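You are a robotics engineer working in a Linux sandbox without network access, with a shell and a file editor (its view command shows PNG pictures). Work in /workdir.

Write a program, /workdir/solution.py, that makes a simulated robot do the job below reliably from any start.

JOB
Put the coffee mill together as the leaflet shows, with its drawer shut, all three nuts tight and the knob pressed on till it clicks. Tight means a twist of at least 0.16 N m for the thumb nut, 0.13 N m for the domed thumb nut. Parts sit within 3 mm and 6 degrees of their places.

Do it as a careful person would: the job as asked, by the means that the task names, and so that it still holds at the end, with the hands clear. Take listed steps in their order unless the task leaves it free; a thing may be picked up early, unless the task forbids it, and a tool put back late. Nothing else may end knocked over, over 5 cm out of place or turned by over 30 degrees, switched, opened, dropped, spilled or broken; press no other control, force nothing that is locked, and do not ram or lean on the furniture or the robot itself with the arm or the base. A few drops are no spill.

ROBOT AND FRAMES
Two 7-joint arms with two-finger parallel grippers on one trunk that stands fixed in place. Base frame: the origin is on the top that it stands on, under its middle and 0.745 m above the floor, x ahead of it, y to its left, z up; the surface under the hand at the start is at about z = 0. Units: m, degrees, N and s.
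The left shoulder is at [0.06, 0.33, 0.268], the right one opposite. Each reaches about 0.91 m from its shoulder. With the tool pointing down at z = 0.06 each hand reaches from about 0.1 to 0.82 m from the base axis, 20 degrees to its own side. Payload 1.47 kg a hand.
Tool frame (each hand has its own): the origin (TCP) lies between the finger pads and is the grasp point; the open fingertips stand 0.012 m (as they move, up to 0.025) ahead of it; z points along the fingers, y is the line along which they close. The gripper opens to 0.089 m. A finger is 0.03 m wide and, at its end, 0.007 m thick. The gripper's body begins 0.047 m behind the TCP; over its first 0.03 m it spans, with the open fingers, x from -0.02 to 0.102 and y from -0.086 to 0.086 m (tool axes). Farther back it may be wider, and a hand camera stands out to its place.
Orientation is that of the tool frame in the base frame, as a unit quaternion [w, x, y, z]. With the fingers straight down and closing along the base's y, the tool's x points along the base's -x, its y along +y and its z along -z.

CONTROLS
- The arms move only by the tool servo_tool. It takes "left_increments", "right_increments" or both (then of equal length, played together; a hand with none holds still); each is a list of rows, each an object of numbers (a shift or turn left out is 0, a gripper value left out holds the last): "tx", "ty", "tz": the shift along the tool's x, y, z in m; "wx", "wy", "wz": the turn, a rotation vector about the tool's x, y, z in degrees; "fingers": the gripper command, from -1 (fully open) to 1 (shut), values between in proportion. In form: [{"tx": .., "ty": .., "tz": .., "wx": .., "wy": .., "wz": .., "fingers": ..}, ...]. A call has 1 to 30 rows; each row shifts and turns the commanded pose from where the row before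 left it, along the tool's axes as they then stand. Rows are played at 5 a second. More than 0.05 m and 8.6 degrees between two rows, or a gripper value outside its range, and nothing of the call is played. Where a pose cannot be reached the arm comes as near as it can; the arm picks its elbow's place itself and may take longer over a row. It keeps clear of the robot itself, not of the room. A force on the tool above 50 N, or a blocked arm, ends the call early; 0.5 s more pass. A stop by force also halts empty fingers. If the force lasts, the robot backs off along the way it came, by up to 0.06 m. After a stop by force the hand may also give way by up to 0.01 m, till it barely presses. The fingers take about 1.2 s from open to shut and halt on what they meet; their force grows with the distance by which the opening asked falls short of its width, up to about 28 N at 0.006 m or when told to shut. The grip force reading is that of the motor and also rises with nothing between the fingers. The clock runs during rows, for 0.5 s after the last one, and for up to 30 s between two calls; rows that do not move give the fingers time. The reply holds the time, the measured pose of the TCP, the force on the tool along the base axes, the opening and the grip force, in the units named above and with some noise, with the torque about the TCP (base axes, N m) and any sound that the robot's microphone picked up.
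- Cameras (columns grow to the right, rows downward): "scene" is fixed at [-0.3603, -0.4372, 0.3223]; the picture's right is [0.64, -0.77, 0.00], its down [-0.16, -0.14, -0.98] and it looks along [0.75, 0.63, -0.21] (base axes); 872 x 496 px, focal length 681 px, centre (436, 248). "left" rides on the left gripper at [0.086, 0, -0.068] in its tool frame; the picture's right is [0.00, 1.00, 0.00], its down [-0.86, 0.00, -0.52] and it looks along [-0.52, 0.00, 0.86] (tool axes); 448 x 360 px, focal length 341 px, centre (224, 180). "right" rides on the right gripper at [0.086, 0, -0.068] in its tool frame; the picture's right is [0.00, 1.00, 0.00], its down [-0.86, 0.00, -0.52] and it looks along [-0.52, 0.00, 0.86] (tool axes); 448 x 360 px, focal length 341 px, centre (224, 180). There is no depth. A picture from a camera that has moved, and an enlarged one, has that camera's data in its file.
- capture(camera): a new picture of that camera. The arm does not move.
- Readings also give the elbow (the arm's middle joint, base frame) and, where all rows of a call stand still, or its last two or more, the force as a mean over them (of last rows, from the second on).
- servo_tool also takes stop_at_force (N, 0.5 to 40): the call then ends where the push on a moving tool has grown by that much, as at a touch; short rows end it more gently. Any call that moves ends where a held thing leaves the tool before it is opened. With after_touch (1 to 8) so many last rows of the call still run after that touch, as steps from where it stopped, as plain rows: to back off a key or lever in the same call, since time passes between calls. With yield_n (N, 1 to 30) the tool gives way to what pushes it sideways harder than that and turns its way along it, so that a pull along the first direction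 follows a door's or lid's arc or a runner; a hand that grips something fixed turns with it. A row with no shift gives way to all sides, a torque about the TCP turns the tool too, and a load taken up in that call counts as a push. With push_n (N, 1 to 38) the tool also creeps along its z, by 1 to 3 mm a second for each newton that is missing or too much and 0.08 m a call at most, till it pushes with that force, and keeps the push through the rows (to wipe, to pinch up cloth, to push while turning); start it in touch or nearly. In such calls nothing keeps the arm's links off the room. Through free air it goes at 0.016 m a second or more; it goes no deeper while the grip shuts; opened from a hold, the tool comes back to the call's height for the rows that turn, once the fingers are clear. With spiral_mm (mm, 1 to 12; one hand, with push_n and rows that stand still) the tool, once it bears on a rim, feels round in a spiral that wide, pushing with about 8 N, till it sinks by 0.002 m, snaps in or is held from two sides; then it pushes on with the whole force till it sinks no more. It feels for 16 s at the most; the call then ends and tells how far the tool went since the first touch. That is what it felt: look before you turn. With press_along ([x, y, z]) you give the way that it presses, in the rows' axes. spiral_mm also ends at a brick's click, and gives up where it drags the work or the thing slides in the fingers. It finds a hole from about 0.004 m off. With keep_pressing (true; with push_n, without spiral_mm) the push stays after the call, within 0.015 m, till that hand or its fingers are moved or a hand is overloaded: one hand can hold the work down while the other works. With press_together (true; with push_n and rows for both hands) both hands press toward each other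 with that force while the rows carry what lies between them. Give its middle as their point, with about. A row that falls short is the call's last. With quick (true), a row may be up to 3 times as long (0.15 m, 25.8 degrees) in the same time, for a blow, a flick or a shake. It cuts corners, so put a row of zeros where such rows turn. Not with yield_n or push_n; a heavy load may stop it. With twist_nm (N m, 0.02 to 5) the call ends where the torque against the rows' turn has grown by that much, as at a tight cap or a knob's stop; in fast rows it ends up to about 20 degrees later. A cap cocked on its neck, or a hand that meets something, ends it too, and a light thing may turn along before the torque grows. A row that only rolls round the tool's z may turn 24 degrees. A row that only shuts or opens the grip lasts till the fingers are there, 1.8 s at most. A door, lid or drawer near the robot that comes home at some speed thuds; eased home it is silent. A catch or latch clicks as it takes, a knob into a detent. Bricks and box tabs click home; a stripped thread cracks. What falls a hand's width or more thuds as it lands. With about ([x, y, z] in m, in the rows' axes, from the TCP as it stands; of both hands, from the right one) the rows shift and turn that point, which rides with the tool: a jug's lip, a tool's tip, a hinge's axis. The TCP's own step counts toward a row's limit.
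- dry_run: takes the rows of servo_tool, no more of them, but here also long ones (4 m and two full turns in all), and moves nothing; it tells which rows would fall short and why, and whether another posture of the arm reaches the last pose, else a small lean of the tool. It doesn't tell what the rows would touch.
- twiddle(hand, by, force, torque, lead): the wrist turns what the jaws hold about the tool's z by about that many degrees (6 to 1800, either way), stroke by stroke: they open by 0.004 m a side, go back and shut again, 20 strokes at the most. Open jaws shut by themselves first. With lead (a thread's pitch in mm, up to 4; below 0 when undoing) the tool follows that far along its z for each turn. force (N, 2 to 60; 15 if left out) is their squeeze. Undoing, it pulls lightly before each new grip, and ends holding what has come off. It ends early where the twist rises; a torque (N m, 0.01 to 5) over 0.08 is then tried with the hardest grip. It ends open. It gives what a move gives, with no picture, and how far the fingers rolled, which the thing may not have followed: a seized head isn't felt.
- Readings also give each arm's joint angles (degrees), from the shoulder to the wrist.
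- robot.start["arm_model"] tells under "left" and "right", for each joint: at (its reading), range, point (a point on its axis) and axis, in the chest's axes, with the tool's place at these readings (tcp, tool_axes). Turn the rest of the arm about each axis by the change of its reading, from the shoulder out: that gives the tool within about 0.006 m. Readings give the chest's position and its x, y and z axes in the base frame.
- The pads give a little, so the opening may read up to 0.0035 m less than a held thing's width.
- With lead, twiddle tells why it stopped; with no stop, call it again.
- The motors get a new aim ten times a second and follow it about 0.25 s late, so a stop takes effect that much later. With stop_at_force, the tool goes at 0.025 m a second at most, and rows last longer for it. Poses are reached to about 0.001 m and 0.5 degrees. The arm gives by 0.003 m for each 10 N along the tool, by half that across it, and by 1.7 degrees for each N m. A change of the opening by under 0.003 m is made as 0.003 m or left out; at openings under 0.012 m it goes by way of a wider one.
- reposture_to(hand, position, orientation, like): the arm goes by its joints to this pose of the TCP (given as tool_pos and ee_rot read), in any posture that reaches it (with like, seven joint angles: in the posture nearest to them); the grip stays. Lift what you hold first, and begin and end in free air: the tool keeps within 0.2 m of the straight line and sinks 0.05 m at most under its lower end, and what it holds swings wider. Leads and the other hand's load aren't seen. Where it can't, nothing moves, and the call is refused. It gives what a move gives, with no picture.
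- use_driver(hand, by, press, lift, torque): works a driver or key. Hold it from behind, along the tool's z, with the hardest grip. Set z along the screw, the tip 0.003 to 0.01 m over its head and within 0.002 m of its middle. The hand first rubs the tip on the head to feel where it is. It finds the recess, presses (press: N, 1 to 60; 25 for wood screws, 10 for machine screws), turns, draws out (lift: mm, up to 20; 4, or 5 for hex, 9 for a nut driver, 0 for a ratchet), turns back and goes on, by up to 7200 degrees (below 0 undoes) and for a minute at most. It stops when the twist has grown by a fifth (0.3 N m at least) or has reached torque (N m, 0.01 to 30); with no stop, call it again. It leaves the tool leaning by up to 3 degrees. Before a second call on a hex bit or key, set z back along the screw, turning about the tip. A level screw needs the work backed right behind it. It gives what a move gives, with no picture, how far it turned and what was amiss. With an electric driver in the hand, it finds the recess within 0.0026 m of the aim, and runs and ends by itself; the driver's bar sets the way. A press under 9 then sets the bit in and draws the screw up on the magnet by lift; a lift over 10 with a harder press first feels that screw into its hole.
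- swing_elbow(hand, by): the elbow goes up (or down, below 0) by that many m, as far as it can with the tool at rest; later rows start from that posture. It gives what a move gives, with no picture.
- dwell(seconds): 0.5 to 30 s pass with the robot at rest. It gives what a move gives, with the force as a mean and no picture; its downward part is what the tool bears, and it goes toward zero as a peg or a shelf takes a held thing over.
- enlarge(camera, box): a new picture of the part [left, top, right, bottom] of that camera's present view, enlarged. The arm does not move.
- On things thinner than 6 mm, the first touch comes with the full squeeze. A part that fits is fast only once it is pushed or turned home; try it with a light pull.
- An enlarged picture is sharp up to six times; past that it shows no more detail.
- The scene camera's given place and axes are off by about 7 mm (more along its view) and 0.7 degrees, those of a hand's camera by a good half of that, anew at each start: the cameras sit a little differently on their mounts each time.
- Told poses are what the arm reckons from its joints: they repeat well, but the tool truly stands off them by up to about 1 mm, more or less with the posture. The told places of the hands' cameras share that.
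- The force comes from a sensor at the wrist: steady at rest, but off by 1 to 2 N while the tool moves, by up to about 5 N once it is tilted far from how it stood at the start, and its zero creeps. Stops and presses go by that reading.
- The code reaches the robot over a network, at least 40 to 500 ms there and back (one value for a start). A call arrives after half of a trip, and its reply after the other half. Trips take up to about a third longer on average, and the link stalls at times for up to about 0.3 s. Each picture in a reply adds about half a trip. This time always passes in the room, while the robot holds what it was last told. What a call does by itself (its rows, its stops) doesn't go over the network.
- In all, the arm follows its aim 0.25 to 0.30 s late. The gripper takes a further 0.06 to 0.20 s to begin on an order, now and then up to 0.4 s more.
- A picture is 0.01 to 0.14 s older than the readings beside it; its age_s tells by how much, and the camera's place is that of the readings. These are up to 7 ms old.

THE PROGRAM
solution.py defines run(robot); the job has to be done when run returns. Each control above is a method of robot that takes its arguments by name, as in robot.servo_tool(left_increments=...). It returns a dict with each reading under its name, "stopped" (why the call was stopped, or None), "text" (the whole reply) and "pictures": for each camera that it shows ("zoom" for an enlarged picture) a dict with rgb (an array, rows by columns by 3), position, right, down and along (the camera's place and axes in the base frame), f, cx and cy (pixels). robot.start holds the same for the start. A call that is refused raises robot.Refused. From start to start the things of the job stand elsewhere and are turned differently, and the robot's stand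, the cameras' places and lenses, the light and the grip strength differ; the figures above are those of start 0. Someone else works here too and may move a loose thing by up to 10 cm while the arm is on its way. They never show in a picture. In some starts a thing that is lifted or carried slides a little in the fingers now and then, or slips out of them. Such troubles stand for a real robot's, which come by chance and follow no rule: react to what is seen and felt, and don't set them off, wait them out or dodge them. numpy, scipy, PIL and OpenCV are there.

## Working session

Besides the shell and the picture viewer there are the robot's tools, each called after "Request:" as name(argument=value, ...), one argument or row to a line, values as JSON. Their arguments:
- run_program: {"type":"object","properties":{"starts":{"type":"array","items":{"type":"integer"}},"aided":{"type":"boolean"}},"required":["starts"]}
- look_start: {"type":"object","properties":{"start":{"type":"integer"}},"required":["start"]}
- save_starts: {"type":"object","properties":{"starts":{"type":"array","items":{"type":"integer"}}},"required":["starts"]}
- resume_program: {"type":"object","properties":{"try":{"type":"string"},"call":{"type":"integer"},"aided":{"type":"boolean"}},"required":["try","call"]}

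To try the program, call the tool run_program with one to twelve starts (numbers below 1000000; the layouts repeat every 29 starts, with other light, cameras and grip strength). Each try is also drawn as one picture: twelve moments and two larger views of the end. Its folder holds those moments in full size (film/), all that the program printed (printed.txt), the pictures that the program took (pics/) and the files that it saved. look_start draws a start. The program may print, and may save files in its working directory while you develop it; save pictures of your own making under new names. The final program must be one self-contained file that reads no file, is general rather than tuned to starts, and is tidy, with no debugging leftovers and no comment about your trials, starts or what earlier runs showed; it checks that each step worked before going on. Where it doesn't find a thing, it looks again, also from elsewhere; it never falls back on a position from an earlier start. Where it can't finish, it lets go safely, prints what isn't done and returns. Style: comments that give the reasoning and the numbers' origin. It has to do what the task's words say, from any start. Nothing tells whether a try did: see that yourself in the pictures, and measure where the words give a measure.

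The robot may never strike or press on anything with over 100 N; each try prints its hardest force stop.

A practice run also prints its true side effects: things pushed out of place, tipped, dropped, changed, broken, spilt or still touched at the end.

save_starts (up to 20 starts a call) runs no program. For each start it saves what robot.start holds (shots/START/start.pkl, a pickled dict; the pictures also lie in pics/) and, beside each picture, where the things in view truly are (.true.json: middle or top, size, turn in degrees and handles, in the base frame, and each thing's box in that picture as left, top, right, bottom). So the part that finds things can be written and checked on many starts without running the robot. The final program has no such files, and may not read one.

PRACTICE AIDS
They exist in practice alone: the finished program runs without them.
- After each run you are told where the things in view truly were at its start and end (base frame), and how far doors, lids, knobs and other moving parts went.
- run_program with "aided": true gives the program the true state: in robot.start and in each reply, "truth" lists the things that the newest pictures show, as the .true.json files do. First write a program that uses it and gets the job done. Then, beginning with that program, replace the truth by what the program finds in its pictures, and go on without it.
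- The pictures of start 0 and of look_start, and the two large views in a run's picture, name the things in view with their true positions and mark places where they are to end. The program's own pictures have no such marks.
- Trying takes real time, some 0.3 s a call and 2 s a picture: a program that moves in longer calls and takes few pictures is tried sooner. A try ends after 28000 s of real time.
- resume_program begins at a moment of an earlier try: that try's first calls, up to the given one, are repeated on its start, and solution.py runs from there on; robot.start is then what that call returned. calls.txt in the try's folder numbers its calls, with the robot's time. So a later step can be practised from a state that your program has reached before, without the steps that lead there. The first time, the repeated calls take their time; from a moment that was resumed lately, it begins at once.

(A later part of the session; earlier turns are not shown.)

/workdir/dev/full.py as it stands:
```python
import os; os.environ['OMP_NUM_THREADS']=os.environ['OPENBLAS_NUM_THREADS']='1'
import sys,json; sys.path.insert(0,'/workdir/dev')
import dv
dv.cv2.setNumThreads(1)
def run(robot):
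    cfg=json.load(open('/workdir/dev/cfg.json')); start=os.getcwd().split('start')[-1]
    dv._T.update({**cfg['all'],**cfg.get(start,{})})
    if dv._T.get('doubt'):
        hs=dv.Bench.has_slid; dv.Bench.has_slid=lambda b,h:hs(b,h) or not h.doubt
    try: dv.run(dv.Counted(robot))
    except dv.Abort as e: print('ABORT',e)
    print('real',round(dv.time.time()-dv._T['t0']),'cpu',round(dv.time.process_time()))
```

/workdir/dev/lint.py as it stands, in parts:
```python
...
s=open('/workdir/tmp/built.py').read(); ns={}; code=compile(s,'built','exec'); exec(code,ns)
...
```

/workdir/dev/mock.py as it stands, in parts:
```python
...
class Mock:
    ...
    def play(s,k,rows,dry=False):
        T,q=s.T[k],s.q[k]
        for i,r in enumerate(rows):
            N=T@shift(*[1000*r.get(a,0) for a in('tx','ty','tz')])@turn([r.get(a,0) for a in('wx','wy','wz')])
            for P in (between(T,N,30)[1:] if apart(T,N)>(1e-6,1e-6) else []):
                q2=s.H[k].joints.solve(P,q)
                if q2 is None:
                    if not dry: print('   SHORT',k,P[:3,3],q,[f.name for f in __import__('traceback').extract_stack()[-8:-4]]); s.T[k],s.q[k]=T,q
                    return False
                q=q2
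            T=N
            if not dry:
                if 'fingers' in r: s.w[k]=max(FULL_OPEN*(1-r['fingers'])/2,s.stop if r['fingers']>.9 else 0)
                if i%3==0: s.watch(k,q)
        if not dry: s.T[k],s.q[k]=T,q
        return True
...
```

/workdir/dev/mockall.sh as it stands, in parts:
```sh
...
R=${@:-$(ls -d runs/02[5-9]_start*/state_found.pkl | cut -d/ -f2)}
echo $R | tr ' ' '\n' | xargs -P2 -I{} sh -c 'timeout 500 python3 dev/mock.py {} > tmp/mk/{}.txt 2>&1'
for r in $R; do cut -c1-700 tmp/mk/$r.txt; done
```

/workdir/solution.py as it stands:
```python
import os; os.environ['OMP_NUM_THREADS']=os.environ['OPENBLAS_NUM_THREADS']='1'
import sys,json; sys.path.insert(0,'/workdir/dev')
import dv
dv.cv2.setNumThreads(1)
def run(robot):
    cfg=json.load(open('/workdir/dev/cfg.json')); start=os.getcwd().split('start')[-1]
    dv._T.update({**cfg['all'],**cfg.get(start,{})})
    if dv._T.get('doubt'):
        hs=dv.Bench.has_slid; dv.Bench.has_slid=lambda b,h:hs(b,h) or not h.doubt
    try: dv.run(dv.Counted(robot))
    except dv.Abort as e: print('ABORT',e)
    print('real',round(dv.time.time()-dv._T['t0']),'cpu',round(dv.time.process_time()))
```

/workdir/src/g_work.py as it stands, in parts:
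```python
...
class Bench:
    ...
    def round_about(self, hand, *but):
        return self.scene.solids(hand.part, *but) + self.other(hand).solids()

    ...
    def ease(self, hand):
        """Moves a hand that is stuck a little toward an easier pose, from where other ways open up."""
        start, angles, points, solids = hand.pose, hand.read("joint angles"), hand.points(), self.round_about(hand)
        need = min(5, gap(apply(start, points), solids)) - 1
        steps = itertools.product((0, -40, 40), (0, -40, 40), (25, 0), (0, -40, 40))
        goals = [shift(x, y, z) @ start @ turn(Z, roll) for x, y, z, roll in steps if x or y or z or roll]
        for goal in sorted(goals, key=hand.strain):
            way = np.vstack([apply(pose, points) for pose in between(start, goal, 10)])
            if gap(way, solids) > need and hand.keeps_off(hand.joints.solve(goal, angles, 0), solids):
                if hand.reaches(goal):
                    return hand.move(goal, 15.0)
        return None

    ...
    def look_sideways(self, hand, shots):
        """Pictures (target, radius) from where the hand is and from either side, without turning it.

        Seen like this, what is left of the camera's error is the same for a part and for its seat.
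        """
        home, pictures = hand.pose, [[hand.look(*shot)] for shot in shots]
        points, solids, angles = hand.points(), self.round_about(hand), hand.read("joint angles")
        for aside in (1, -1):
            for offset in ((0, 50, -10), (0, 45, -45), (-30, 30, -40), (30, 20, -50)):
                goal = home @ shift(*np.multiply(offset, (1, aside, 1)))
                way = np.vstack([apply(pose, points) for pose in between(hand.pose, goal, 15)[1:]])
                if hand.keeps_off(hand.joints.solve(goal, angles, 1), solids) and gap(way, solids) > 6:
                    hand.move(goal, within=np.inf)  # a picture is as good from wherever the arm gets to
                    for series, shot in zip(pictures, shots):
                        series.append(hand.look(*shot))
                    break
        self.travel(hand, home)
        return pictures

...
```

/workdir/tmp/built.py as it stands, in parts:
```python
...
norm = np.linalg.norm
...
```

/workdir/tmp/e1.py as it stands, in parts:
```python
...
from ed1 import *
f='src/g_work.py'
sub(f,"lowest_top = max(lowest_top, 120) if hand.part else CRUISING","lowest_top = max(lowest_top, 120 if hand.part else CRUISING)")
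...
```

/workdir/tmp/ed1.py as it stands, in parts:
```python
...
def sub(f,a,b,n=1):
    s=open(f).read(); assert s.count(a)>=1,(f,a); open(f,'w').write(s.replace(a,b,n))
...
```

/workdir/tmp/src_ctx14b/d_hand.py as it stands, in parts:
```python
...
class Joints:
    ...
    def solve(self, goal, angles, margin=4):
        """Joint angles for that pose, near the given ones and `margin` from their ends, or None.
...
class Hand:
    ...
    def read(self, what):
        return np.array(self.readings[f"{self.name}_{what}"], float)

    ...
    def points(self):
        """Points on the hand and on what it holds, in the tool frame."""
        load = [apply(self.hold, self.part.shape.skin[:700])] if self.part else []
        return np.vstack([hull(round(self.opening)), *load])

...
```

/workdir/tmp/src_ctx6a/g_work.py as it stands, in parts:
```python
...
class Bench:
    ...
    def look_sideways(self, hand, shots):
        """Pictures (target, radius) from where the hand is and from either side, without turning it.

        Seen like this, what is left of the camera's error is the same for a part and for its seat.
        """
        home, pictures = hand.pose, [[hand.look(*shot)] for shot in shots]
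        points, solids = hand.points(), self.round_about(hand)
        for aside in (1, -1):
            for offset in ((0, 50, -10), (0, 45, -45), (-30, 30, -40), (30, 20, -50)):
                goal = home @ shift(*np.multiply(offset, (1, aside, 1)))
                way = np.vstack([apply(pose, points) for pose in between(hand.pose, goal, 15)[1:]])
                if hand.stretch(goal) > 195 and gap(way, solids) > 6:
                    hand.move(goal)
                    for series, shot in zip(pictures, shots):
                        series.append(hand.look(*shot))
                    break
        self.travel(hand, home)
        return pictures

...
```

```bash
cd /workdir && cat src/d_hand.py
```

```text
# ---------------------------------------------------------------------------------------------
# One arm: moving, feeling, gripping and looking.
# ---------------------------------------------------------------------------------------------
DOWN = turn(Y, 180)  # fingers straight down, camera toward the robot
CRUISING = 200.0     # an empty hand at this height clears the mill and all else that may have been moved


class Setback(Exception):
    """A step didn't go as meant.  It is tried again from a fresh look, after the remedy if there is one."""

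    def __init__(self, why, remedy=None):
        super().__init__(why)
        self.remedy = remedy


class Lost(Setback):
    """A search of the whole table was in vain."""


def raised(tool, height):
    return shift(z=max(0.0, height - tool[2, 3])) @ tool


def twist_of(tool):
    """How far the tool is turned round the vertical, apart from its lean."""
    return heading((turn(swing(tool[:3, 2], -Z)) @ tool @ DOWN)[:2, 0])


def camera_pose(target, distance, bearing, pitch):
    """The tool pose from which its camera looks at `target` along that bearing and down by `pitch`."""
    camera = turn(Z, bearing) @ turn(Y, pitch) @ turn(Y, 90) @ turn(Z, 90) @ shift(z=-distance)
    return shift(target) @ camera @ inv(CAMERA)


def rows_along(poses):
    rows = []
    for a, b in zip(poses, poses[1:]):
        step = inv(a) @ b
        rows.append(dict(zip(("tx", "ty", "tz", "wx", "wy", "wz"), map(float, (*step[:3, 3] / 1000, *rotvec(step))))))
    return rows


def apart(a, b):
    """How far two poses are from each other, in mm and in degrees."""
    return float(norm(a[:3, 3] - b[:3, 3])), float(norm(rotvec(a @ inv(b))))


def between(a, b, step):
    """Poses from a to b, at most `step` mm and 8 degrees apart."""
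    far, by = b[:3, 3] - a[:3, 3], rotvec(b @ inv(a))
    count = int(max(norm(far) / step, norm(by) / 8)) + 2
    return [shift(t * far) @ spun(a, a[:3, 3], t * by) for t in np.linspace(0, 1, count)]


class Joints:
    """The arm's model."""

    def __init__(self, model, chest):
        self.at, self.axes, self.limits = (np.array(model[key], float) for key in ("at", "axis", "range"))
        self.points = 1000 * np.add(model["point"], chest)
        self.tool = shift(1000 * np.add(model["tcp"], chest))
        self.tool[:3, :3] = Rotation.from_matrix(np.transpose(model["tool_axes"])).as_matrix()

    def chain(self, angles):
        """The tool's pose, and each joint's point and axis."""
        moved, points, axes = np.eye(4), [], []
        for point, axis, by in zip(self.points, self.axes, angles - self.at):
            points.append(apply(moved, point))
            axes.append(moved[:3, :3] @ axis)
            moved = moved @ spun(np.eye(4), point, axis * by)
        return moved @ self.tool, np.array(points), np.array(axes)

    def forward(self, angles):
        return self.chain(angles)[0]

    def bones(self, angles):
        """Points along the middle of the arm, which is about 100 mm thick."""
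        tool, points, _ = self.chain(angles)
        corners = [*points[1:5], points[6], apply(tool, -120 * Z)]
        return np.vstack([np.linspace(a, b, int(norm(b - a) / 30) + 2) for a, b in zip(corners, corners[1:])])

    def solve(self, goal, angles, margin=4):
        """Joint angles for that pose, near the given ones and `margin` from their ends, or None.

        The upper arm's twist is changed last.
        """
        ease = np.array([1, 1, 0.2, 1, 1, 1, 1.0])
        for _ in range(40):
            tool, points, axes = self.chain(angles)
            error = np.r_[(goal - tool)[:3, 3] / 5, rotvec(goal @ inv(tool))]
            if norm(error) < 0.2:
                return angles
            # How the tool shifts (in units of 5 mm) and turns per degree of each joint.
            rates = np.vstack([np.radians(np.cross(axes, tool[:3, 3] - points)).T / 5, axes.T])
            step = ease * np.linalg.lstsq(np.vstack([rates * ease, 0.05 * np.eye(7)]), np.r_[error, np.zeros(7)])[0]
            angles = np.clip(angles + step / max(1, norm(step) / 25), *(self.limits + [margin, -margin]).T)
        return None


class Hand:
    WRIST = (0, 0, -247)  # where the forearm comes to the tool's axis

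    def __init__(self, robot, name, readings):
        self.robot, self.name, self.readings = robot, name, readings
        self.side = 1 if name == "left" else -1
        self.joints = Joints(robot.start["arm_model"][name], robot.start["chest position"])
        self.shoulder = self.joints.points[0]
        self.parking = shift(320, 450 * self.side, 330) @ turn(Z, 70 * self.side) @ DOWN
        self.mount, self.wood = np.eye(4), None
        self.error = np.zeros(3), np.zeros(3)  # the shift and the turn that the tool's readings lack
        self.part, self.hold = None, None  # what it holds, and that part's pose in the tool frame
        self.gripped = 0.0                 # the opening at which it took that part
        self.last_seen = (0.0, None)       # the belief and the pose that its camera last gave for it
        self.doubt = False                 # whether only the other hand's camera can tell how it is held
        self.heard = ""                    # the sounds during its moves

    def call(self, control, **arguments):
        reply = getattr(self.robot, control)(**arguments)
        self.readings.update(reply)
        self.heard += reply["text"].partition("heard:")[2].split("\n")[0]
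        if self.part:
            self.part.pose = self.pose @ self.hold
            if self.opening < 0.5 * self.gripped:
                self.lose_grip()
        return reply

    def lose_grip(self):
        part, self.part = self.part, None
        part.lose()
        raise Setback(f"the {part.name} slipped out of the fingers")

    def read(self, what):
        return np.array(self.readings[f"{self.name}_{what}"], float)

    @property
    def reckoned(self):
        pose = shift(self.read("tool_pos") * 1000)
        pose[:3, :3] = Rotation.from_quat(np.roll(self.read("ee_rot"), -1)).as_matrix()
        return pose

    @property
    def pose(self):
        pose = self.reckoned
        return shift(self.error[0]) @ spun(pose, pose[:3, 3], self.error[1])

    @property
    def opening(self):
        return float(np.clip(self.read("gripper_width") * 1000, 0, FULL_OPEN))

    def points(self):
        """Points on the hand and on what it holds, in the tool frame."""
        load = [apply(self.hold, self.part.shape.skin[:700])] if self.part else []
        return np.vstack([hull(round(self.opening)), *load])

    def solids(self):
        return [(PALM, self.pose), *fingers(self.pose, self.opening)]

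    def bearing_to(self, tool):
        return heading(apply(tool, self.WRIST) - self.shoulder)

    def roll(self, tool):
        """About where the last joint stands for this pose.  It ends where the camera faces the shoulder."""
        return wrap(twist_of(tool) - self.bearing_to(tool) - 180)

    def stretch(self, tool):
        return norm(apply(tool, self.WRIST) - self.shoulder)

    def room_from_robot(self, bones):
        """The robot keeps an arm's middle line some 115 mm from its mast, and 210 mm from the other arm's base."""
        mast, base = (norm(bones[:, :2] - axis, axis=1).min() for axis in (0, self.shoulder[:2] * [1, -1]))
        return min(2 * (mast - 115), base - 210)

    def strain(self, tool):
        """How awkward a pose is.  The elbow is fully bent at a stretch of 166 mm and straight near 710."""
        stretch, tilt = self.stretch(tool), angle(tool[:3, 2], -Z)
        roll, out = abs(self.roll(tool)), norm(apply(tool, self.WRIST)[:2] - self.shoulder[:2])
        if not 205 < stretch < 690 or tilt > 82 or roll > 168 or out < 150:
            return np.inf
        room = self.room_from_robot(apply(tool, [self.WRIST, -120 * Z]))
        over = np.array([(265 - stretch) / 35, (stretch - 600) / 40, (roll - 110) / 30, tilt / 40, (45 - room) / 22])
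        return float((np.maximum(over, 0) ** 2).sum()) if room > 0 else np.inf

    def plain_posture(self, tool):
        """Joint angles for the pose with the elbow on top, from where all joints have room both ways."""
        for forearm in (0, 70, -70):
            guess = [-self.side * self.bearing_to(tool), 0, 0, 110, forearm, 80, self.side * self.roll(tool)]
            angles = self.joints.solve(tool, np.array(guess, float))
            if angles is not None and abs(angles[2]) < 50:
                return angles if self.room_from_robot(self.joints.bones(angles)) > 0 else None
        return None

    def keeps_off(self, angles, solids):
        """Whether there are such joint angles, and the arm above the hand then clears the table and the solids."""
        solids = [solid for solid in solids if solid[0] not in (FOOT, ARM_BASE)]
        return angles is not None and gap(self.joints.bones(angles)[:-4], solids, 65) > 62

    def fits(self, tool, solids):
        return self.keeps_off(self.plain_posture(tool), solids)

    def keeps_from(self, tool, bones):
        """Whether the arm, with its tool at that pose, leaves room for another whose middle line is given."""
        angles = self.plain_posture(tool) if self.strain(tool) < np.inf else None
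        return angles is not None and KDTree(bones).query(self.joints.bones(angles))[0].min() > 155

    def reposture(self, angles):
        """Goes by the joints to that posture.  Tells whether the robot would."""
        goal = self.joints.forward(angles)
        position, orientation = goal[:3, 3] / 1000, np.roll(Rotation.from_matrix(goal[:3, :3]).as_quat(), 1)
        try:
            reply = self.call("reposture_to", hand=self.name, position=position.tolist(),
                              orientation=orientation.tolist(), like=angles.tolist())
        except self.robot.Refused:
            # A wide swing strays farther from the straight line than is allowed, while its halves don't.
            now = self.read("joint angles")
            return norm(angles - now) > 80 and self.reposture((now + angles) / 2) and self.reposture(angles)
        if reply["stopped"]:
            self.wait(1.0)
            raise Setback(f"the {self.name} arm didn't get there ({reply['stopped']})")
        return True

    def reaches(self, goal):
        if apart(self.pose, goal) < (0.1, 0.1):
            return True
        reply = self.robot.dry_run(**{f"{self.name}_increments": rows_along([self.pose, goal])})
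        return "fall short" not in reply["text"]

    def servo(self, rows, **options):
        for first in range(0, len(rows), 30):
            reply = self.call("servo_tool", **{f"{self.name}_increments": rows[first:first + 30]}, **options)
            if reply["stopped"]:
                break
        return reply

    def wait(self, seconds):
        return self.servo([{}] * round(5 * seconds))

    def move(self, goal, step=40.0, within=12.0):
        """Goes straight to the goal, with two still rows at the end for the arm to catch up."""
        reply = self.servo(rows_along(between(self.pose, goal, step)) + [{}, {}])
        if reply["stopped"] or apart(self.pose, goal)[0] > within:
            self.wait(1.0)  # if the stop was for a slip, the fingers shut meanwhile
            raise Setback(f"the {self.name} arm didn't get there ({reply['stopped']})")

    def align(self, goal, within=0.3):
        """A move ends up to 1 mm off, but the readings tell by how much, so that is made up for.

        If something is in the way, each try would only press harder.
        """
        at_rest = self.read("wrist_force")
        for _ in range(4):
            far, turned = apart(self.pose, goal)
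            if far < within and turned < 0.4 or norm(self.read("wrist_force") - at_rest) > 3:
                break
            if self.servo(rows_along(between(self.pose, goal, 5.0)) + [{}, {}], stop_at_force=7.0)["stopped"]:
                break

    def feel(self, goal, force=5.0, step=4.0):
        """Goes toward the goal till something is in the way.  Tells whether it was."""
        return bool(self.servo(rows_along(between(self.pose, goal, step)), stop_at_force=force)["stopped"])

    def open_to(self, opening):
        self.servo([{"fingers": float(np.clip(1 - 2 * opening / FULL_OPEN, -1, 1))}])

    def look(self, target=None, radius=None):
        """A picture from where the hand is: the whole view, or enlarged to `radius` round `target`."""
        if target is None:
            told = self.robot.capture(camera=self.name)["pictures"][self.name]
        else:
            wide = self.robot.start["pictures"][self.name]
            size = np.array(wide["rgb"].shape[1::-1])
            p = apply(inv(self.pose @ CAMERA @ self.mount), target)
            # Enlarging gains nothing beyond six times.
            half = np.clip(wide["f"] * radius / p[2] / size[1], 1 / 12, 1 / 2) * size
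            centre = np.clip(p[:2] / p[2] * wide["f"] + (wide["cx"], wide["cy"]), half, size - half)
            corners = [int(round(c)) for c in (*(centre - half), *(centre + half))]
            told = self.robot.enlarge(camera=self.name, box=corners)["pictures"]["zoom"]
        # The tool's readings and the camera's place differ by up to 2 mm with the posture.  Things are
        # located from the camera's place, so the tool's pose is taken from it too.
        tool = told_pose(told) @ inv(CAMERA)
        self.error = (tool - self.reckoned)[:3, 3], rotvec(tool @ inv(self.reckoned))
        load = [(self.part.shape, tool @ self.hold)] if self.part else []
        return Picture(told, tool, self.mount, fingers(tool, self.opening) + load, self.wood)
```

```bash
cd /workdir && python3 - <<'E'
import sys; sys.path.insert(0,'tmp')
from ed1 import *
sub('src/d_hand.py','''            angles = np.clip(angles + step / max(1, norm(step) / 25), *(self.limits + [margin, -margin]).T)
''','''            angles = np.clip(angles + step / max(1, norm(step) / 25), low + margin, high - margin)
''')
sub('src/d_hand.py','''        ease = np.array([1, 1, 0.2, 1, 1, 1, 1.0])
''','''        ease, (low, high) = np.array([1, 1, 0.2, 1, 1, 1, 1.0]), self.limits.T
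''')
sub('src/d_hand.py','''    def keeps_off(self, angles, solids):
''','''    def near_posture(self, tool):
        """Joint angles for a pose close by.  A joint that is near its end already may stay there."""
        angles = self.read("joint angles")
        return self.joints.solve(tool, angles, np.minimum(4, np.abs(self.joints.limits.T - angles).min(0)))

    def keeps_off(self, angles, solids):
''')
sub('src/g_work.py','''        start, angles, points, solids = hand.pose, hand.read("joint angles"), hand.points(), self.round_about(hand)
''','''        start, points, solids = hand.pose, hand.points(), self.round_about(hand)
''')
sub('src/g_work.py','hand.joints.solve(goal, angles, 0)','hand.near_posture(goal)')
sub('src/g_work.py','hand.joints.solve(goal, angles, 1)','hand.near_posture(goal)')
sub('src/g_work.py','''        points, solids, angles = hand.points(), self.round_about(hand), hand.read("joint angles")
''','''        points, solids = hand.points(), self.round_about(hand)
''')
sub('dev/mock.py','q2=s.H[k].joints.solve(P,q)','q2=s.H[k].joints.solve(P,q,2)')
E
python3 dev/lint.py x; time FH=400 dev/mockall.sh 037_start125 037_start140
```

```text
2744 lines
037_start125
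   [6s] to seat drawer 0.4 tilt 15 | plan drawer left 0.4 tilt 15 grip [28.  0. 30.]
   [22s] to seat burr ring 3.2 tilt 30 | plan burr ring left 3.2 tilt 30
   [4s] to seat domed nut 2.1 tilt 0 | plan domed nut right 2.1 tilt 0 | holding 2.1 right 18.5
   [8s] setting down [ 273. -133.   24.] 90.0 None | plan knob right 1.7 tilt 30 | rests 84 | to seat knob 3.0 tilt 30 | plan knob left 3.0 tilt 54
   -> done calls 529 cpu 81 {'room': (69, 'left', 'knob'), 'arms': (203, 'left', 'crank')}
037_start140
   [7s] to seat drawer 0.4 tilt 0 | plan drawer left 0.4 tilt 0 grip [30. -0. 31.]
   [19s] to seat burr ring 3.4 tilt 30 | plan burr ring left 3.4 tilt 30
   [17s] setting down [ 436. -210.   20.] 90.0 6.8 | plan domed nut right 1.6 tilt 0 | rests 90 | to seat domed nut 4.3 tilt 30 | plan domed nut left 4.3 tilt 60 | holding 2.2 right 18.5
   [6s] setting down [ 270. -124.   24.] 90.0 7.3 | plan knob right 1.5 tilt 30 | rests 84 | to seat knob 2.9 tilt 45 | plan knob right 2.9 tilt 39
   -> done calls 543 cpu 88 {'room': (66, 'left', 'domed nut'), 'arms': (203, 'left', 'domed nut')}
real	1m29.527s
user	2m47.814s
sys	0m1.508s
```

```bash
cd /workdir && cp -r src tmp/src_ctx15a && cmp solution.py dev/full.py && (nohup nice -n 15 sh -c 'for k in 0 3 4 7; do FH=2400 FUZZ=2$k K="[$k]" N=6 python3 dev/mock.py 035_start99 > tmp/mk/g$k.txt 2>&1; done' >/dev/null 2>&1 &) ; sed -n 150,220p dev/mock.py
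```

```text
import functools,faulthandler; faulthandler.dump_traceback_later(int(os.environ.get('FH',280)),exit=True)
run=sys.argv[1]; R=Mock(); print=functools.partial(builtins.print,flush=True)
b=restore(R,f'/workdir/runs/{run}/state_{sys.argv[2] if len(sys.argv)>2 else "found"}.pkl',Job,int(run.split('start')[1])); R.attach(b); R.t=time.process_time(); R.step='start'
for p in b.scene.parts:
    if p.due is None:
        if p.shape is KNOB and abs(tilt_of(p.pose)-90)<25: p.pose=spun(p.pose,p.middle,swing(p.pose[:3,2],p.pose[:3,2]*[1,1,0]))
        p.pose=b.scene.rested(p.shape,p.pose)
if os.environ.get('FUZZ'):
    from q2 import upto
    rng=np.random.default_rng(int(os.environ['FUZZ'])); runs=[d.split('/')[3] for d in sorted(glob.glob('/workdir/runs/02[5-8]_start*/state_found.pkl'))]
    for trial in range(int(os.environ.get('N',12))):
        k=int(rng.choice(eval(os.environ.get('K','[1,2,5,5,9,11,11,12,12]')))); run=rng.choice(runs); b0=upto(run,k); R=Mock(); R.start=b0.hands[0].robot.start; b=b0
        for h in b.hands: h.robot=R
        R.attach(b); R.step='start'; p=b.scene.parts[k]; sc=b.scene
        while True:
            A=np.eye(4); A[:3,:3]=Rotation.random(random_state=int(rng.integers(1e9))).as_matrix(); A=tipped(p.shape,A); ti=round(tilt_of(A))
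            if ti>20 or rng.random()<.1: break
        home=p.middle
        while True:
            T=turn(Z,rng.uniform(0,360))@A; xy=home[:2]+rng.uniform(-90,90,2); T=shift(*(xy-apply(T,p.shape.middle)[:2]),-lowest(p.shape,T)+T[2,3]*0)@T
            P=apply(T,p.shape.skin); ins=np.mean([max(bd.shape.exact(apply(inv(bd.pose),P*[1,1,0]+[0,0,5])).__lt__(0).mean() for bd in sc.boards if bd.shape is BOARD)])
            T=shift(z=10*(ins>.9))@T
            if on_map(sc.bare,np.r_[xy,0]) and gap(apply(T,p.shape.skin)+Z,sc.solids(p))>.5 and min(norm(xy-h.shoulder[:2]) for h in b.hands)>170 and xy[0]>150: break
        p.pose=T; t0=time.process_time(); out.clear(); ok=False; m=p.middle
        for n in range(7):
            try:
                if p.pose is None: p.pose=KEEP[p]
                b.bring(p)
            except Setback as e: out.append('!!'+str(e))
            if p.due is not None: ok=True; break
        print('ok ' if ok else 'BAD',run,p.name,ti,m.round(),f'n={n+1} {time.process_time()-t0:.0f}s',R.worst.get('room',[0])[0],' | '.join(re.sub(r'\[.*?\] ?|setting |to seat|tilt ','',o.replace(p.name+' ','')) for o in out if 'inf' not in o)[:230] if n or not ok else '')
    os._exit(0)
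print(run); b.assemble(); b.stand_clear()
if hasattr(R,'vis'): print('   vis',', '.join(R.vis))
if out: print('   LEFT',' | '.join(out)[:1500])
print('   ->',[p.name for p in b.scene.parts if not p.done] or 'done','calls',R.n,'cpu',round(time.process_time()),R.worst,flush=True)
```

Request:
run_program(
  starts=[154,127,129,135],
  aided=true,
)

```text
start 154: the program ran to its end; ended at 2278 s after 1449 calls; force stops 0; side effects: none; picture: runs/038_start154/film.png
truly, at the start (base frame, m): mill case middle [0.34, 0.09, 0.071], turned -90.0 degrees; grounds drawer middle [0.269, 0.364, 0.03], turned 72.0 degrees; burr spindle middle [0.507, 0.244, 0.043], turned 102.0 degrees; burr ring middle [0.373, 0.223, 0.024], turned -137.0 degrees; copper hopper middle [0.445, 0.39, 0.031], turned -72.0 degrees; bridge bar middle [0.38, -0.13, 0.022], turned -90.0 degrees; half lid middle [0.464, -0.024, 0.024], turned 87.0 degrees; half lid middle [0.429, -0.254, 0.024], turned -179.0 degrees; notched wheel middle [0.308, -0.045, 0.016], turned -90.0 degrees; mill crank middle [0.329, -0.153, 0.022], turned -89.0 degrees; thumb nut middle [0.233, -0.09, 0.017], turned -47.0 degrees; thumb nut middle [0.205, -0.136, 0.009], turned 166.0 degrees; crank knob middle [0.196, -0.237, 0.014], turned -67.0 degrees; domed thumb nut middle [0.535, -0.196, 0.01], turned -65.0 degrees; mill leaflet middle [0.619, 0.109, 0.133], turned -91.0 degrees; hopper board middle [0.35, 0.31, 0.013], turned -90.0 degrees
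truly, at the end (base frame, m): mill case middle [0.34, 0.09, 0.071], turned -90.0 degrees; burr spindle middle [0.348, 0.09, 0.109], turned 79.0 degrees; burr ring middle [0.348, 0.09, 0.08], turned 144.0 degrees; copper hopper middle [0.348, 0.09, 0.101], turned -122.0 degrees; bridge bar middle [0.348, 0.091, 0.126], turned -90.0 degrees; half lid middle [0.318, 0.09, 0.129], turned 89.0 degrees; half lid middle [0.377, 0.091, 0.129], turned -90.0 degrees; notched wheel middle [0.348, 0.09, 0.136], turned -128.0 degrees; mill crank middle [0.347, 0.051, 0.154], turned -91.0 degrees; thumb nut middle [0.348, 0.035, 0.137], turned -17.0 degrees; thumb nut middle [0.348, 0.145, 0.137], turned 109.0 degrees; crank knob middle [0.347, 0.01, 0.172], turned 39.0 degrees; domed thumb nut middle [0.348, 0.09, 0.165], turned -110.0 degrees; yellow t-shirt middle [0.443, -0.379, 0.032], its own corners (two of the hem, then the upper outer ends) [[0.364, -0.383, 0.001], [0.436, -0.375, 0.001], [0.492, -0.477, 0.001], [0.388, -0.302, 0.001]], the middle of its top edge [0.527, -0.401, 0.005], 20% lying open; red-checked towel middle [0.47, 0.536, 0.026], its own corners [[0.455, 0.516, 0.001], [0.573, 0.499, 0.007], [0.446, 0.493, 0.049], [0.338, 0.504, 0.009]], 16% lying open; hopper board middle [0.35, 0.31, 0.013], turned -90.0 degrees
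drawer ([268.0, 365.0, 30.0], 0); spindle ([507.0, 244.0, 42.0], 64); burr ring ([373.0, 223.0, 24.0], 0); hopper ([445.0, 391.0, 31.0], 0); bridge bar ([380.0, -131.0, 22.0], 2); thumb nut ([232.0, -91.0, 17.0], 0); thumb nut ([204.0, -137.0, 9.0], 27); half lid ([463.0, -25.0, 24.0], 2); half lid ([428.0, -255.0, 23.0], 0); notched wheel ([308.0, -46.0, 16.0], 0); crank ([329.0, -154.0, 22.0], 0); domed nut ([534.0, -197.0, 10.0], 0); knob ([195.0, -238.0, 14.0], 90); [([350.0, -131.0], False), ([350.0, 310.0], True)] [522.03 109.05]
Trying again, as the domed nut slipped out of the fingers.
The mill is put together.
real 3639 cpu 201

start 127: the program ran to its end; ended at 2186 s after 1421 calls; force stops 0; side effects: none; picture: runs/038_start127/film.png
truly, at the start (base frame, m): mill case middle [0.34, 0.14, 0.071], turned -90.0 degrees; grounds drawer middle [0.231, 0.441, 0.03], turned -38.0 degrees; burr spindle middle [0.41, 0.249, 0.066], turned -5.0 degrees; burr ring middle [0.294, 0.27, 0.024], turned -14.0 degrees; copper hopper middle [0.412, 0.368, 0.031], turned -97.0 degrees; bridge bar middle [0.38, -0.08, 0.022], turned -90.0 degrees; half lid middle [0.476, 0.035, 0.024], turned 89.0 degrees; half lid middle [0.452, -0.095, 0.024], turned 65.0 degrees; notched wheel middle [0.235, -0.037, 0.016], turned 82.0 degrees; mill crank middle [0.308, -0.126, 0.022], turned 112.0 degrees; thumb nut middle [0.259, 0.037, 0.017], turned 143.0 degrees; thumb nut middle [0.536, -0.12, 0.007], turned -178.0 degrees; crank knob middle [0.219, -0.232, 0.014], turned 79.0 degrees; domed thumb nut middle [0.37, -0.213, 0.014], turned 3.0 degrees; mill leaflet middle [0.622, 0.247, 0.133], turned -91.0 degrees; hopper board middle [0.35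, 0.36, 0.013], turned -90.0 degrees
truly, at the end (base frame, m): mill case middle [0.34, 0.14, 0.071], turned -90.0 degrees; grounds drawer middle [0.318, 0.141, 0.032], turned -90.0 degrees; burr spindle middle [0.348, 0.14, 0.109], turned 170.0 degrees; burr ring middle [0.347, 0.14, 0.08], turned -88.0 degrees; copper hopper middle [0.348, 0.139, 0.101], turned 125.0 degrees; bridge bar middle [0.348, 0.141, 0.126], turned -90.0 degrees; half lid middle [0.319, 0.14, 0.129], turned 89.0 degrees; half lid middle [0.377, 0.139, 0.129], turned -91.0 degrees; notched wheel middle [0.348, 0.14, 0.136], turned 92.0 degrees; mill crank middle [0.348, 0.101, 0.154], turned -90.0 degrees; thumb nut middle [0.348, 0.085, 0.137], turned 103.0 degrees; thumb nut middle [0.348, 0.195, 0.137], turned 126.0 degrees; crank knob middle [0.348, 0.06, 0.172], turned -140.0 degrees; domed thumb nut middle [0.348, 0.14, 0.165], turned -131.0 degrees; hopper board middle [0.35, 0.36, 0.013], turned -90.0 degrees; yellow t-shirt middle [0.443, -0.328, 0.032], its own corners (two of the hem, then the upper outer ends) [[0.364, -0.333, 0.001], [0.436, -0.325, 0.001], [0.492, -0.427, 0.001], [0.388, -0.252, 0.001]], the middle of its top edge [0.527, -0.351, 0.005], 20% lying open
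drawer ([231.0, 440.0, 29.0], 0); spindle ([410.0, 249.0, 66.0], 0); burr ring ([294.0, 270.0, 24.0], 0); hopper ([412.0, 368.0, 31.0], 0); bridge bar ([381.0, -80.0, 22.0], 1); thumb nut ([260.0, 37.0, 17.0], 0); thumb nut ([537.0, -120.0, 7.0], 0); half lid ([477.0, 35.0, 23.0], 0); half lid ([453.0, -95.0, 23.0], 0); notched wheel ([236.0, -37.0, 16.0], 0); crank ([308.0, -127.0, 22.0], 0); domed nut ([370.0, -213.0, 14.0], 32); knob ([220.0, -232.0, 14.0], 90); [([351.0, -80.0], False), ([350.0, 361.0], True)] [525.52 247.79]
Trying again, as the burr ring isn't where it was.
Trying again, as the domed nut has slid in the fingers.
The mill is put together.
real 3426 cpu 182

start 129: the program ran to its end; ended at 2849 s after 1506 calls; force stops 0; side effects: none; picture: runs/038_start129/film.png
truly, at the start (base frame, m): mill case middle [0.321, 0.094, 0.071], turned -93.0 degrees; grounds drawer middle [0.273, 0.376, 0.03], turned -90.0 degrees; burr spindle middle [0.491, 0.314, 0.015], turned 144.0 degrees; burr ring middle [0.336, 0.293, 0.024], turned -164.0 degrees; copper hopper middle [0.451, 0.394, 0.031], turned 21.0 degrees; bridge bar middle [0.38, -0.13, 0.022], turned -90.0 degrees; half lid middle [0.457, -0.036, 0.024], turned 13.0 degrees; half lid middle [0.507, -0.137, 0.014], turned 103.0 degrees; notched wheel middle [0.308, -0.025, 0.016], turned 109.0 degrees; mill crank middle [0.308, -0.163, 0.022], turned -90.0 degrees; thumb nut middle [0.245, -0.04, 0.017], turned -90.0 degrees; thumb nut middle [0.207, -0.136, 0.011], turned -118.0 degrees; crank knob middle [0.209, -0.298, 0.014], turned 88.0 degrees; domed thumb nut middle [0.268, -0.149, 0.02], turned 23.0 degrees; mill leaflet middle [0.624, 0.206, 0.133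], turned -90.0 degrees; hopper board middle [0.342, 0.311, 0.013], turned -90.0 degrees
truly, at the end (base frame, m): mill case middle [0.321, 0.094, 0.071], turned -93.0 degrees; grounds drawer middle [0.299, 0.095, 0.032], turned -93.0 degrees; burr spindle middle [0.329, 0.094, 0.109], turned -13.0 degrees; burr ring middle [0.329, 0.094, 0.08], turned 96.0 degrees; copper hopper middle [0.328, 0.095, 0.101], turned 44.0 degrees; bridge bar middle [0.328, 0.094, 0.126], turned -93.0 degrees; half lid middle [0.357, 0.093, 0.129], turned -92.0 degrees; half lid middle [0.298, 0.095, 0.129], turned 88.0 degrees; notched wheel middle [0.328, 0.094, 0.136], turned 150.0 degrees; mill crank middle [0.327, 0.055, 0.154], turned -93.0 degrees; thumb nut middle [0.326, 0.039, 0.137], turned -36.0 degrees; thumb nut middle [0.331, 0.149, 0.137], turned -137.0 degrees; crank knob middle [0.325, 0.014, 0.172], turned 103.0 degrees; domed thumb nut middle [0.329, 0.094, 0.165], turned -83.0 degrees; yellow t-shirt middle [0.443, -0.378, 0.032], its own corners (two of the hem, then the upper outer ends) [[0.364, -0.383, 0.001], [0.436, -0.375, 0.001], [0.492, -0.477, 0.001], [0.388, -0.302, 0.001]], the middle of its top edge [0.527, -0.401, 0.005], 20% lying open; red-checked towel middle [0.47, 0.536, 0.026], its own corners [[0.455, 0.516, 0.001], [0.572, 0.499, 0.007], [0.446, 0.493, 0.049], [0.338, 0.504, 0.009]], 16% lying open
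drawer ([272.0, 377.0, 28.0], 0); spindle ([491.0, 314.0, 16.0], 104); burr ring ([336.0, 294.0, 23.0], 0); hopper ([452.0, 394.0, 30.0], 0); bridge bar ([381.0, -130.0, 23.0], 2); thumb nut ([246.0, -40.0, 17.0], 0); thumb nut ([209.0, -137.0, 11.0], 57); half lid ([458.0, -36.0, 24.0], 0); half lid ([508.0, -138.0, 14.0], 0); notched wheel ([309.0, -25.0, 16.0], 0); crank ([310.0, -163.0, 22.0], 0); domed nut ([270.0, -149.0, 20.0], 0); knob ([211.0, -298.0, 14.0], 90); [([351.0, -130.0], False), ([343.0, 313.0], True)] [528.19 206.24]
Trying again, as the drawer doesn't go in.
Trying again, as the half lid doesn't go on.
Trying again, as the grip on the knob failed.
The mill is put together.
real 4493 cpu 185

start 135: the program ran to its end; ended at 2511 s after 1644 calls; force stops 0; side effects: none; picture: runs/038_start135/film.png
truly, at the start (base frame, m): mill case middle [0.332, 0.085, 0.071], turned -92.0 degrees; grounds drawer middle [0.296, 0.39, 0.03], turned 0.0 degrees; burr spindle middle [0.535, 0.22, 0.041], turned -55.0 degrees; burr ring middle [0.326, 0.281, 0.024], turned 105.0 degrees; copper hopper middle [0.45, 0.345, 0.031], turned 74.0 degrees; bridge bar middle [0.38, -0.13, 0.022], turned -90.0 degrees; half lid middle [0.45, -0.068, 0.024], turned -90.0 degrees; half lid middle [0.524, -0.101, 0.014], turned 122.0 degrees; notched wheel middle [0.308, -0.045, 0.016], turned -90.0 degrees; mill crank middle [0.429, -0.194, 0.022], turned 81.0 degrees; thumb nut middle [0.245, -0.04, 0.017], turned -90.0 degrees; thumb nut middle [0.222, -0.09, 0.017], turned -16.0 degrees; crank knob middle [0.23, -0.313, 0.014], turned -173.0 degrees; domed thumb nut middle [0.308, -0.17, 0.02], turned -134.0 degrees; crank board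 middle [0.35, -0.13, 0.009], turned -90.0 degrees; mill leaflet middle [0.631, 0.236, 0.133], turned -91.0 degrees
truly, at the end (base frame, m): mill case middle [0.332, 0.085, 0.071], turned -92.0 degrees; grounds drawer middle [0.31, 0.085, 0.032], turned -92.0 degrees; burr spindle middle [0.34, 0.085, 0.109], turned 78.0 degrees; burr ring middle [0.34, 0.084, 0.08], turned 150.0 degrees; copper hopper middle [0.34, 0.084, 0.101], turned -62.0 degrees; bridge bar middle [0.339, 0.085, 0.126], turned -92.0 degrees; half lid middle [0.309, 0.085, 0.129], turned 89.0 degrees; half lid middle [0.37, 0.083, 0.129], turned -93.0 degrees; notched wheel middle [0.339, 0.084, 0.136], turned -40.0 degrees; mill crank middle [0.339, 0.046, 0.154], turned -91.0 degrees; thumb nut middle [0.338, 0.029, 0.137], turned -158.0 degrees; thumb nut middle [0.342, 0.139, 0.137], turned -138.0 degrees; crank knob middle [0.338, 0.004, 0.172], turned -48.0 degrees; domed thumb nut middle [0.34, 0.084, 0.165], turned -103.0 degrees; yellow t-shirt middle [0.443, -0.379, 0.032], its own corners (two of the hem, then the upper outer ends) [[0.364, -0.383, 0.001], [0.436, -0.375, 0.001], [0.492, -0.477, 0.001], [0.388, -0.302, 0.001]], the middle of its top edge [0.527, -0.401, 0.005], 20% lying open; red-checked towel middle [0.47, 0.536, 0.026], its own corners [[0.455, 0.516, 0.001], [0.573, 0.499, 0.007], [0.446, 0.493, 0.049], [0.338, 0.504, 0.009]], 16% lying open
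drawer ([296.0, 390.0, 29.0], 0); spindle ([534.0, 220.0, 42.0], 45); burr ring ([326.0, 281.0, 23.0], 0); hopper ([451.0, 345.0, 30.0], 0); bridge bar ([380.0, -129.0, 22.0], 1); thumb nut ([245.0, -39.0, 17.0], 0); thumb nut ([222.0, -89.0, 17.0], 0); half lid ([524.0, -101.0, 14.0], 0); half lid ([451.0, -67.0, 23.0], 0); notched wheel ([308.0, -44.0, 16.0], 0); crank ([429.0, -193.0, 21.0], 0); domed nut ([308.0, -169.0, 19.0], 0); knob ([231.0, -313.0, 14.0], 90); [([351.0, -130.0], False), ([350.0, 311.0], True)] [534.65 238.77]
Trying again, as the hopper slipped out of the fingers.
Trying again, as the thumb nut slipped out of the fingers.
Trying again, as the thumb nut slipped out of the fingers.
Trying again, as the half lid slipped out of the fingers.
Trying again, as the half lid doesn't go on.
The mill is put together.
real 4071 cpu 316
```

```bash
cd /workdir; for k in 0 3 4 7; do echo "== $k"; cut -c1-330 tmp/mk/g$k.txt; done; ps aux | grep mock | head; grep -n "inspect drawer\|pushed" runs/038_start154/trace.txt | cut -c1-300
```

```text
== 0
ok  028_start23 drawer 177 [190. 469.  18.] n=6 15s 90 down 90.0 None | plan left 3.4 27 grip  | rests 90 |  3.1 30 | plan right 3.1 60 grip  | !!the right hand has no free way |  2.6 30 | !!the right hand has no free way |  4.6 30 | !!the right hand has no free way | down 0.0 6.6 | r
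ok  028_start23 drawer 177 [185. 460.  18.] n=2 143s 90 down 90.0 None | plan left 3.6 33 grip  | rests 0 |  0.1 0 | plan left 0.1 0 grip 
ok  026_start7 drawer 177 [249. 286.  28.] n=6 13s 90 down 90.0 None | plan left 3.4 42 grip  | rests 90 |  3.4 30 | plan right 3.4 60 grip  | !!the right hand has no free way |  2.6 30 | !!the right hand has no free way |  4.6 30 | !!the right hand has no free way | down 0.0 6.6 | r
ok  026_start3 drawer 177 [272. 371.  28.] n=2 8s 90 down 90.0 None | plan left 3.3 42 grip  | rests 90 |  3.7 30 | plan left 3.7 60 grip 
ok  025_start0 drawer 90 [280. 490.  42.] n=2 2s 90 down 35.0 None | plan left 2.4 4 grip  | rests 0 |  0.2 0 | plan left 0.2 0 grip 
ok  026_start4 drawer 177 [278. 304.  28.] n=5 368s 90 down 90.0 None | plan right 4.3 33 grip  | !!the right hand has no free way | down 90.0 None | !!the right hand has no free way | down 90.0 None | !!the right hand has no free way | down 90.0 None | rests 0 |  5.3 30 | plan right 
== 3
ok  025_start0 hopper 180 [349. 414.  31.] n=2 14s 90 down 90.0 None | plan left 4.8 45 | rests 58 |  1.8 30 | plan left 1.8 28
ok  025_start3 hopper 180 [371. 315.  31.] n=2 12s 90 down 90.0 None | plan left 4.8 45 | rests 58 |  1.9 30 | plan left 1.9 30
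ok  025_start3 hopper 180 [347. 357.  31.] n=2 11s 90 down 90.0 None | plan left 4.8 45 | rests 58 |  1.9 30 | plan left 1.9 30
ok  027_start11 hopper 58 [445. 390.  44.] n=1 2s 90 
ok  025_start1 hopper 0 [388. 290.  31.] n=1 4s 90 
ok  027_start6 hopper 180 [428. 315.  31.] n=2 12s 90 down 90.0 None | plan left 4.8 45 | rests 58 |  1.8 30 | plan right 1.8 28
== 4
BAD 027_start11 bridge bar 180 [424. -24.  14.] n=7 234s 90 making room half lid  | plan half lid left 0.5 0 | rests 0 | making room half lid  | plan half lid right 0.5 0 | rests 0 | making room half lid  | plan half lid left 0.5 0 | rests 0 | making room half lid  | plan half lid left 0.5
BAD 026_start5 bridge bar 90 [ 414. -176.   21.] n=7 295s 90 down 35.0 None | plan right 8.1 0 | rests 0 | nudge 0.6 20.0 | rests 0 | nudge 0.4 20.0 | rests 0 | nudge 0.4 20.0 | rests 0 | nudge 0.4 20.0 | rests 0 | nudge 0.4 20.0 | rests 0 | nudge 0.4 20.0 | rests 0
BAD 025_start3 bridge bar 180 [ 362. -177.   14.] n=7 180s 90 making room knob  | plan knob right 0.6 0 | rests 84 | making room domed nut  | plan domed nut left 2.4 0 | rests 0 | making room half lid  | plan half lid right 0.5 0 | rests 0 | making room half lid  | plan half lid right 0.5 0 
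BAD 028_start27 bridge bar 180 [385. -55.  14.] n=7 132s 90 making room crank  | plan crank left 2.4 0 | rests 0 | making room half lid  | plan half lid right 0.5 0 | rests 0 | making room notched wheel  | plan notched wheel right 2.8 0 | rests 0 | making room half lid  | plan half lid rig
BAD 028_start15 bridge bar 180 [ 334. -211.   14.] n=7 200s 90 making room crank  | plan crank left 1.5 0 | rests 0 | making room half lid  | plan half lid right 0.5 0 | rests 0 | making room thumb nut  | plan thumb nut right 0.9 0 | rests 0 | making room half lid  | plan half lid right 0.5 0
BAD 028_start27 bridge bar 180 [ 340. -206.   14.] n=7 53s 90 making room domed nut  | plan domed nut right 2.7 0 | rests 0 | making room crank  | plan crank right 1.5 0 | rests 0 | making room knob  | plan knob right 3.7 45 | rests 0 | making room crank  | plan crank right 1.5 0 | rests 0 |
== 7
ok  025_start0 half lid 118 [485. -57.  14.] n=2 86s 79 down 35.0 None | plan left 4.6 28 | rests 0 |  0.7 0 | plan left 0.7 0
ok  028_start23 half lid 131 [546. -46.  11.] n=2 83s 90 down 35.0 None | plan right 4.0 41 | rests 0 |  0.7 0 | plan left 0.7 0
ok  027_start9 half lid 118 [451. -52.  24.] n=2 69s 70 down 35.0 None | plan left 5.0 28 | rests 0 |  0.7 0 | plan left 0.7 0
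ok  028_start23 half lid 0 [555. -46.  14.] n=1 10s 90 
BAD 028_start23 half lid 118 [519.  32.  14.] n=7 329s 90 nudge 0.2 20.0 | rests 118 | nudge 0.2 20.0 | rests 118 | nudge 0.2 20.0 | rests 118 | nudge 0.2 20.0 | rests 118 | nudge 0.2 20.0 | rests 118 | nudge 0.2 20.0 | rests 118 | nudge 0.2 20.0 | rests 118
ok  027_start9 half lid 131 [489.  51.  11.] n=2 82s 90 down 45.0 None | plan left 4.6 49 | rests 0 |  0.7 0 | plan left 0.7 0
agent     4513  0.0  0.0   4320  2672 ?        S    23:32   0:00 grep mock
32:#255 pushed left [-0.5 -0.1 -0.7] [-4.1 -0.7  0.6] 
34:#265 inspect drawer [0.79, 0.79] [-1.5 -0.3  1.5] 1.3 [('case', [340, 90, 71], -90.0), ('drawer', [319, 89, 32], -90.0)] [v10]
```

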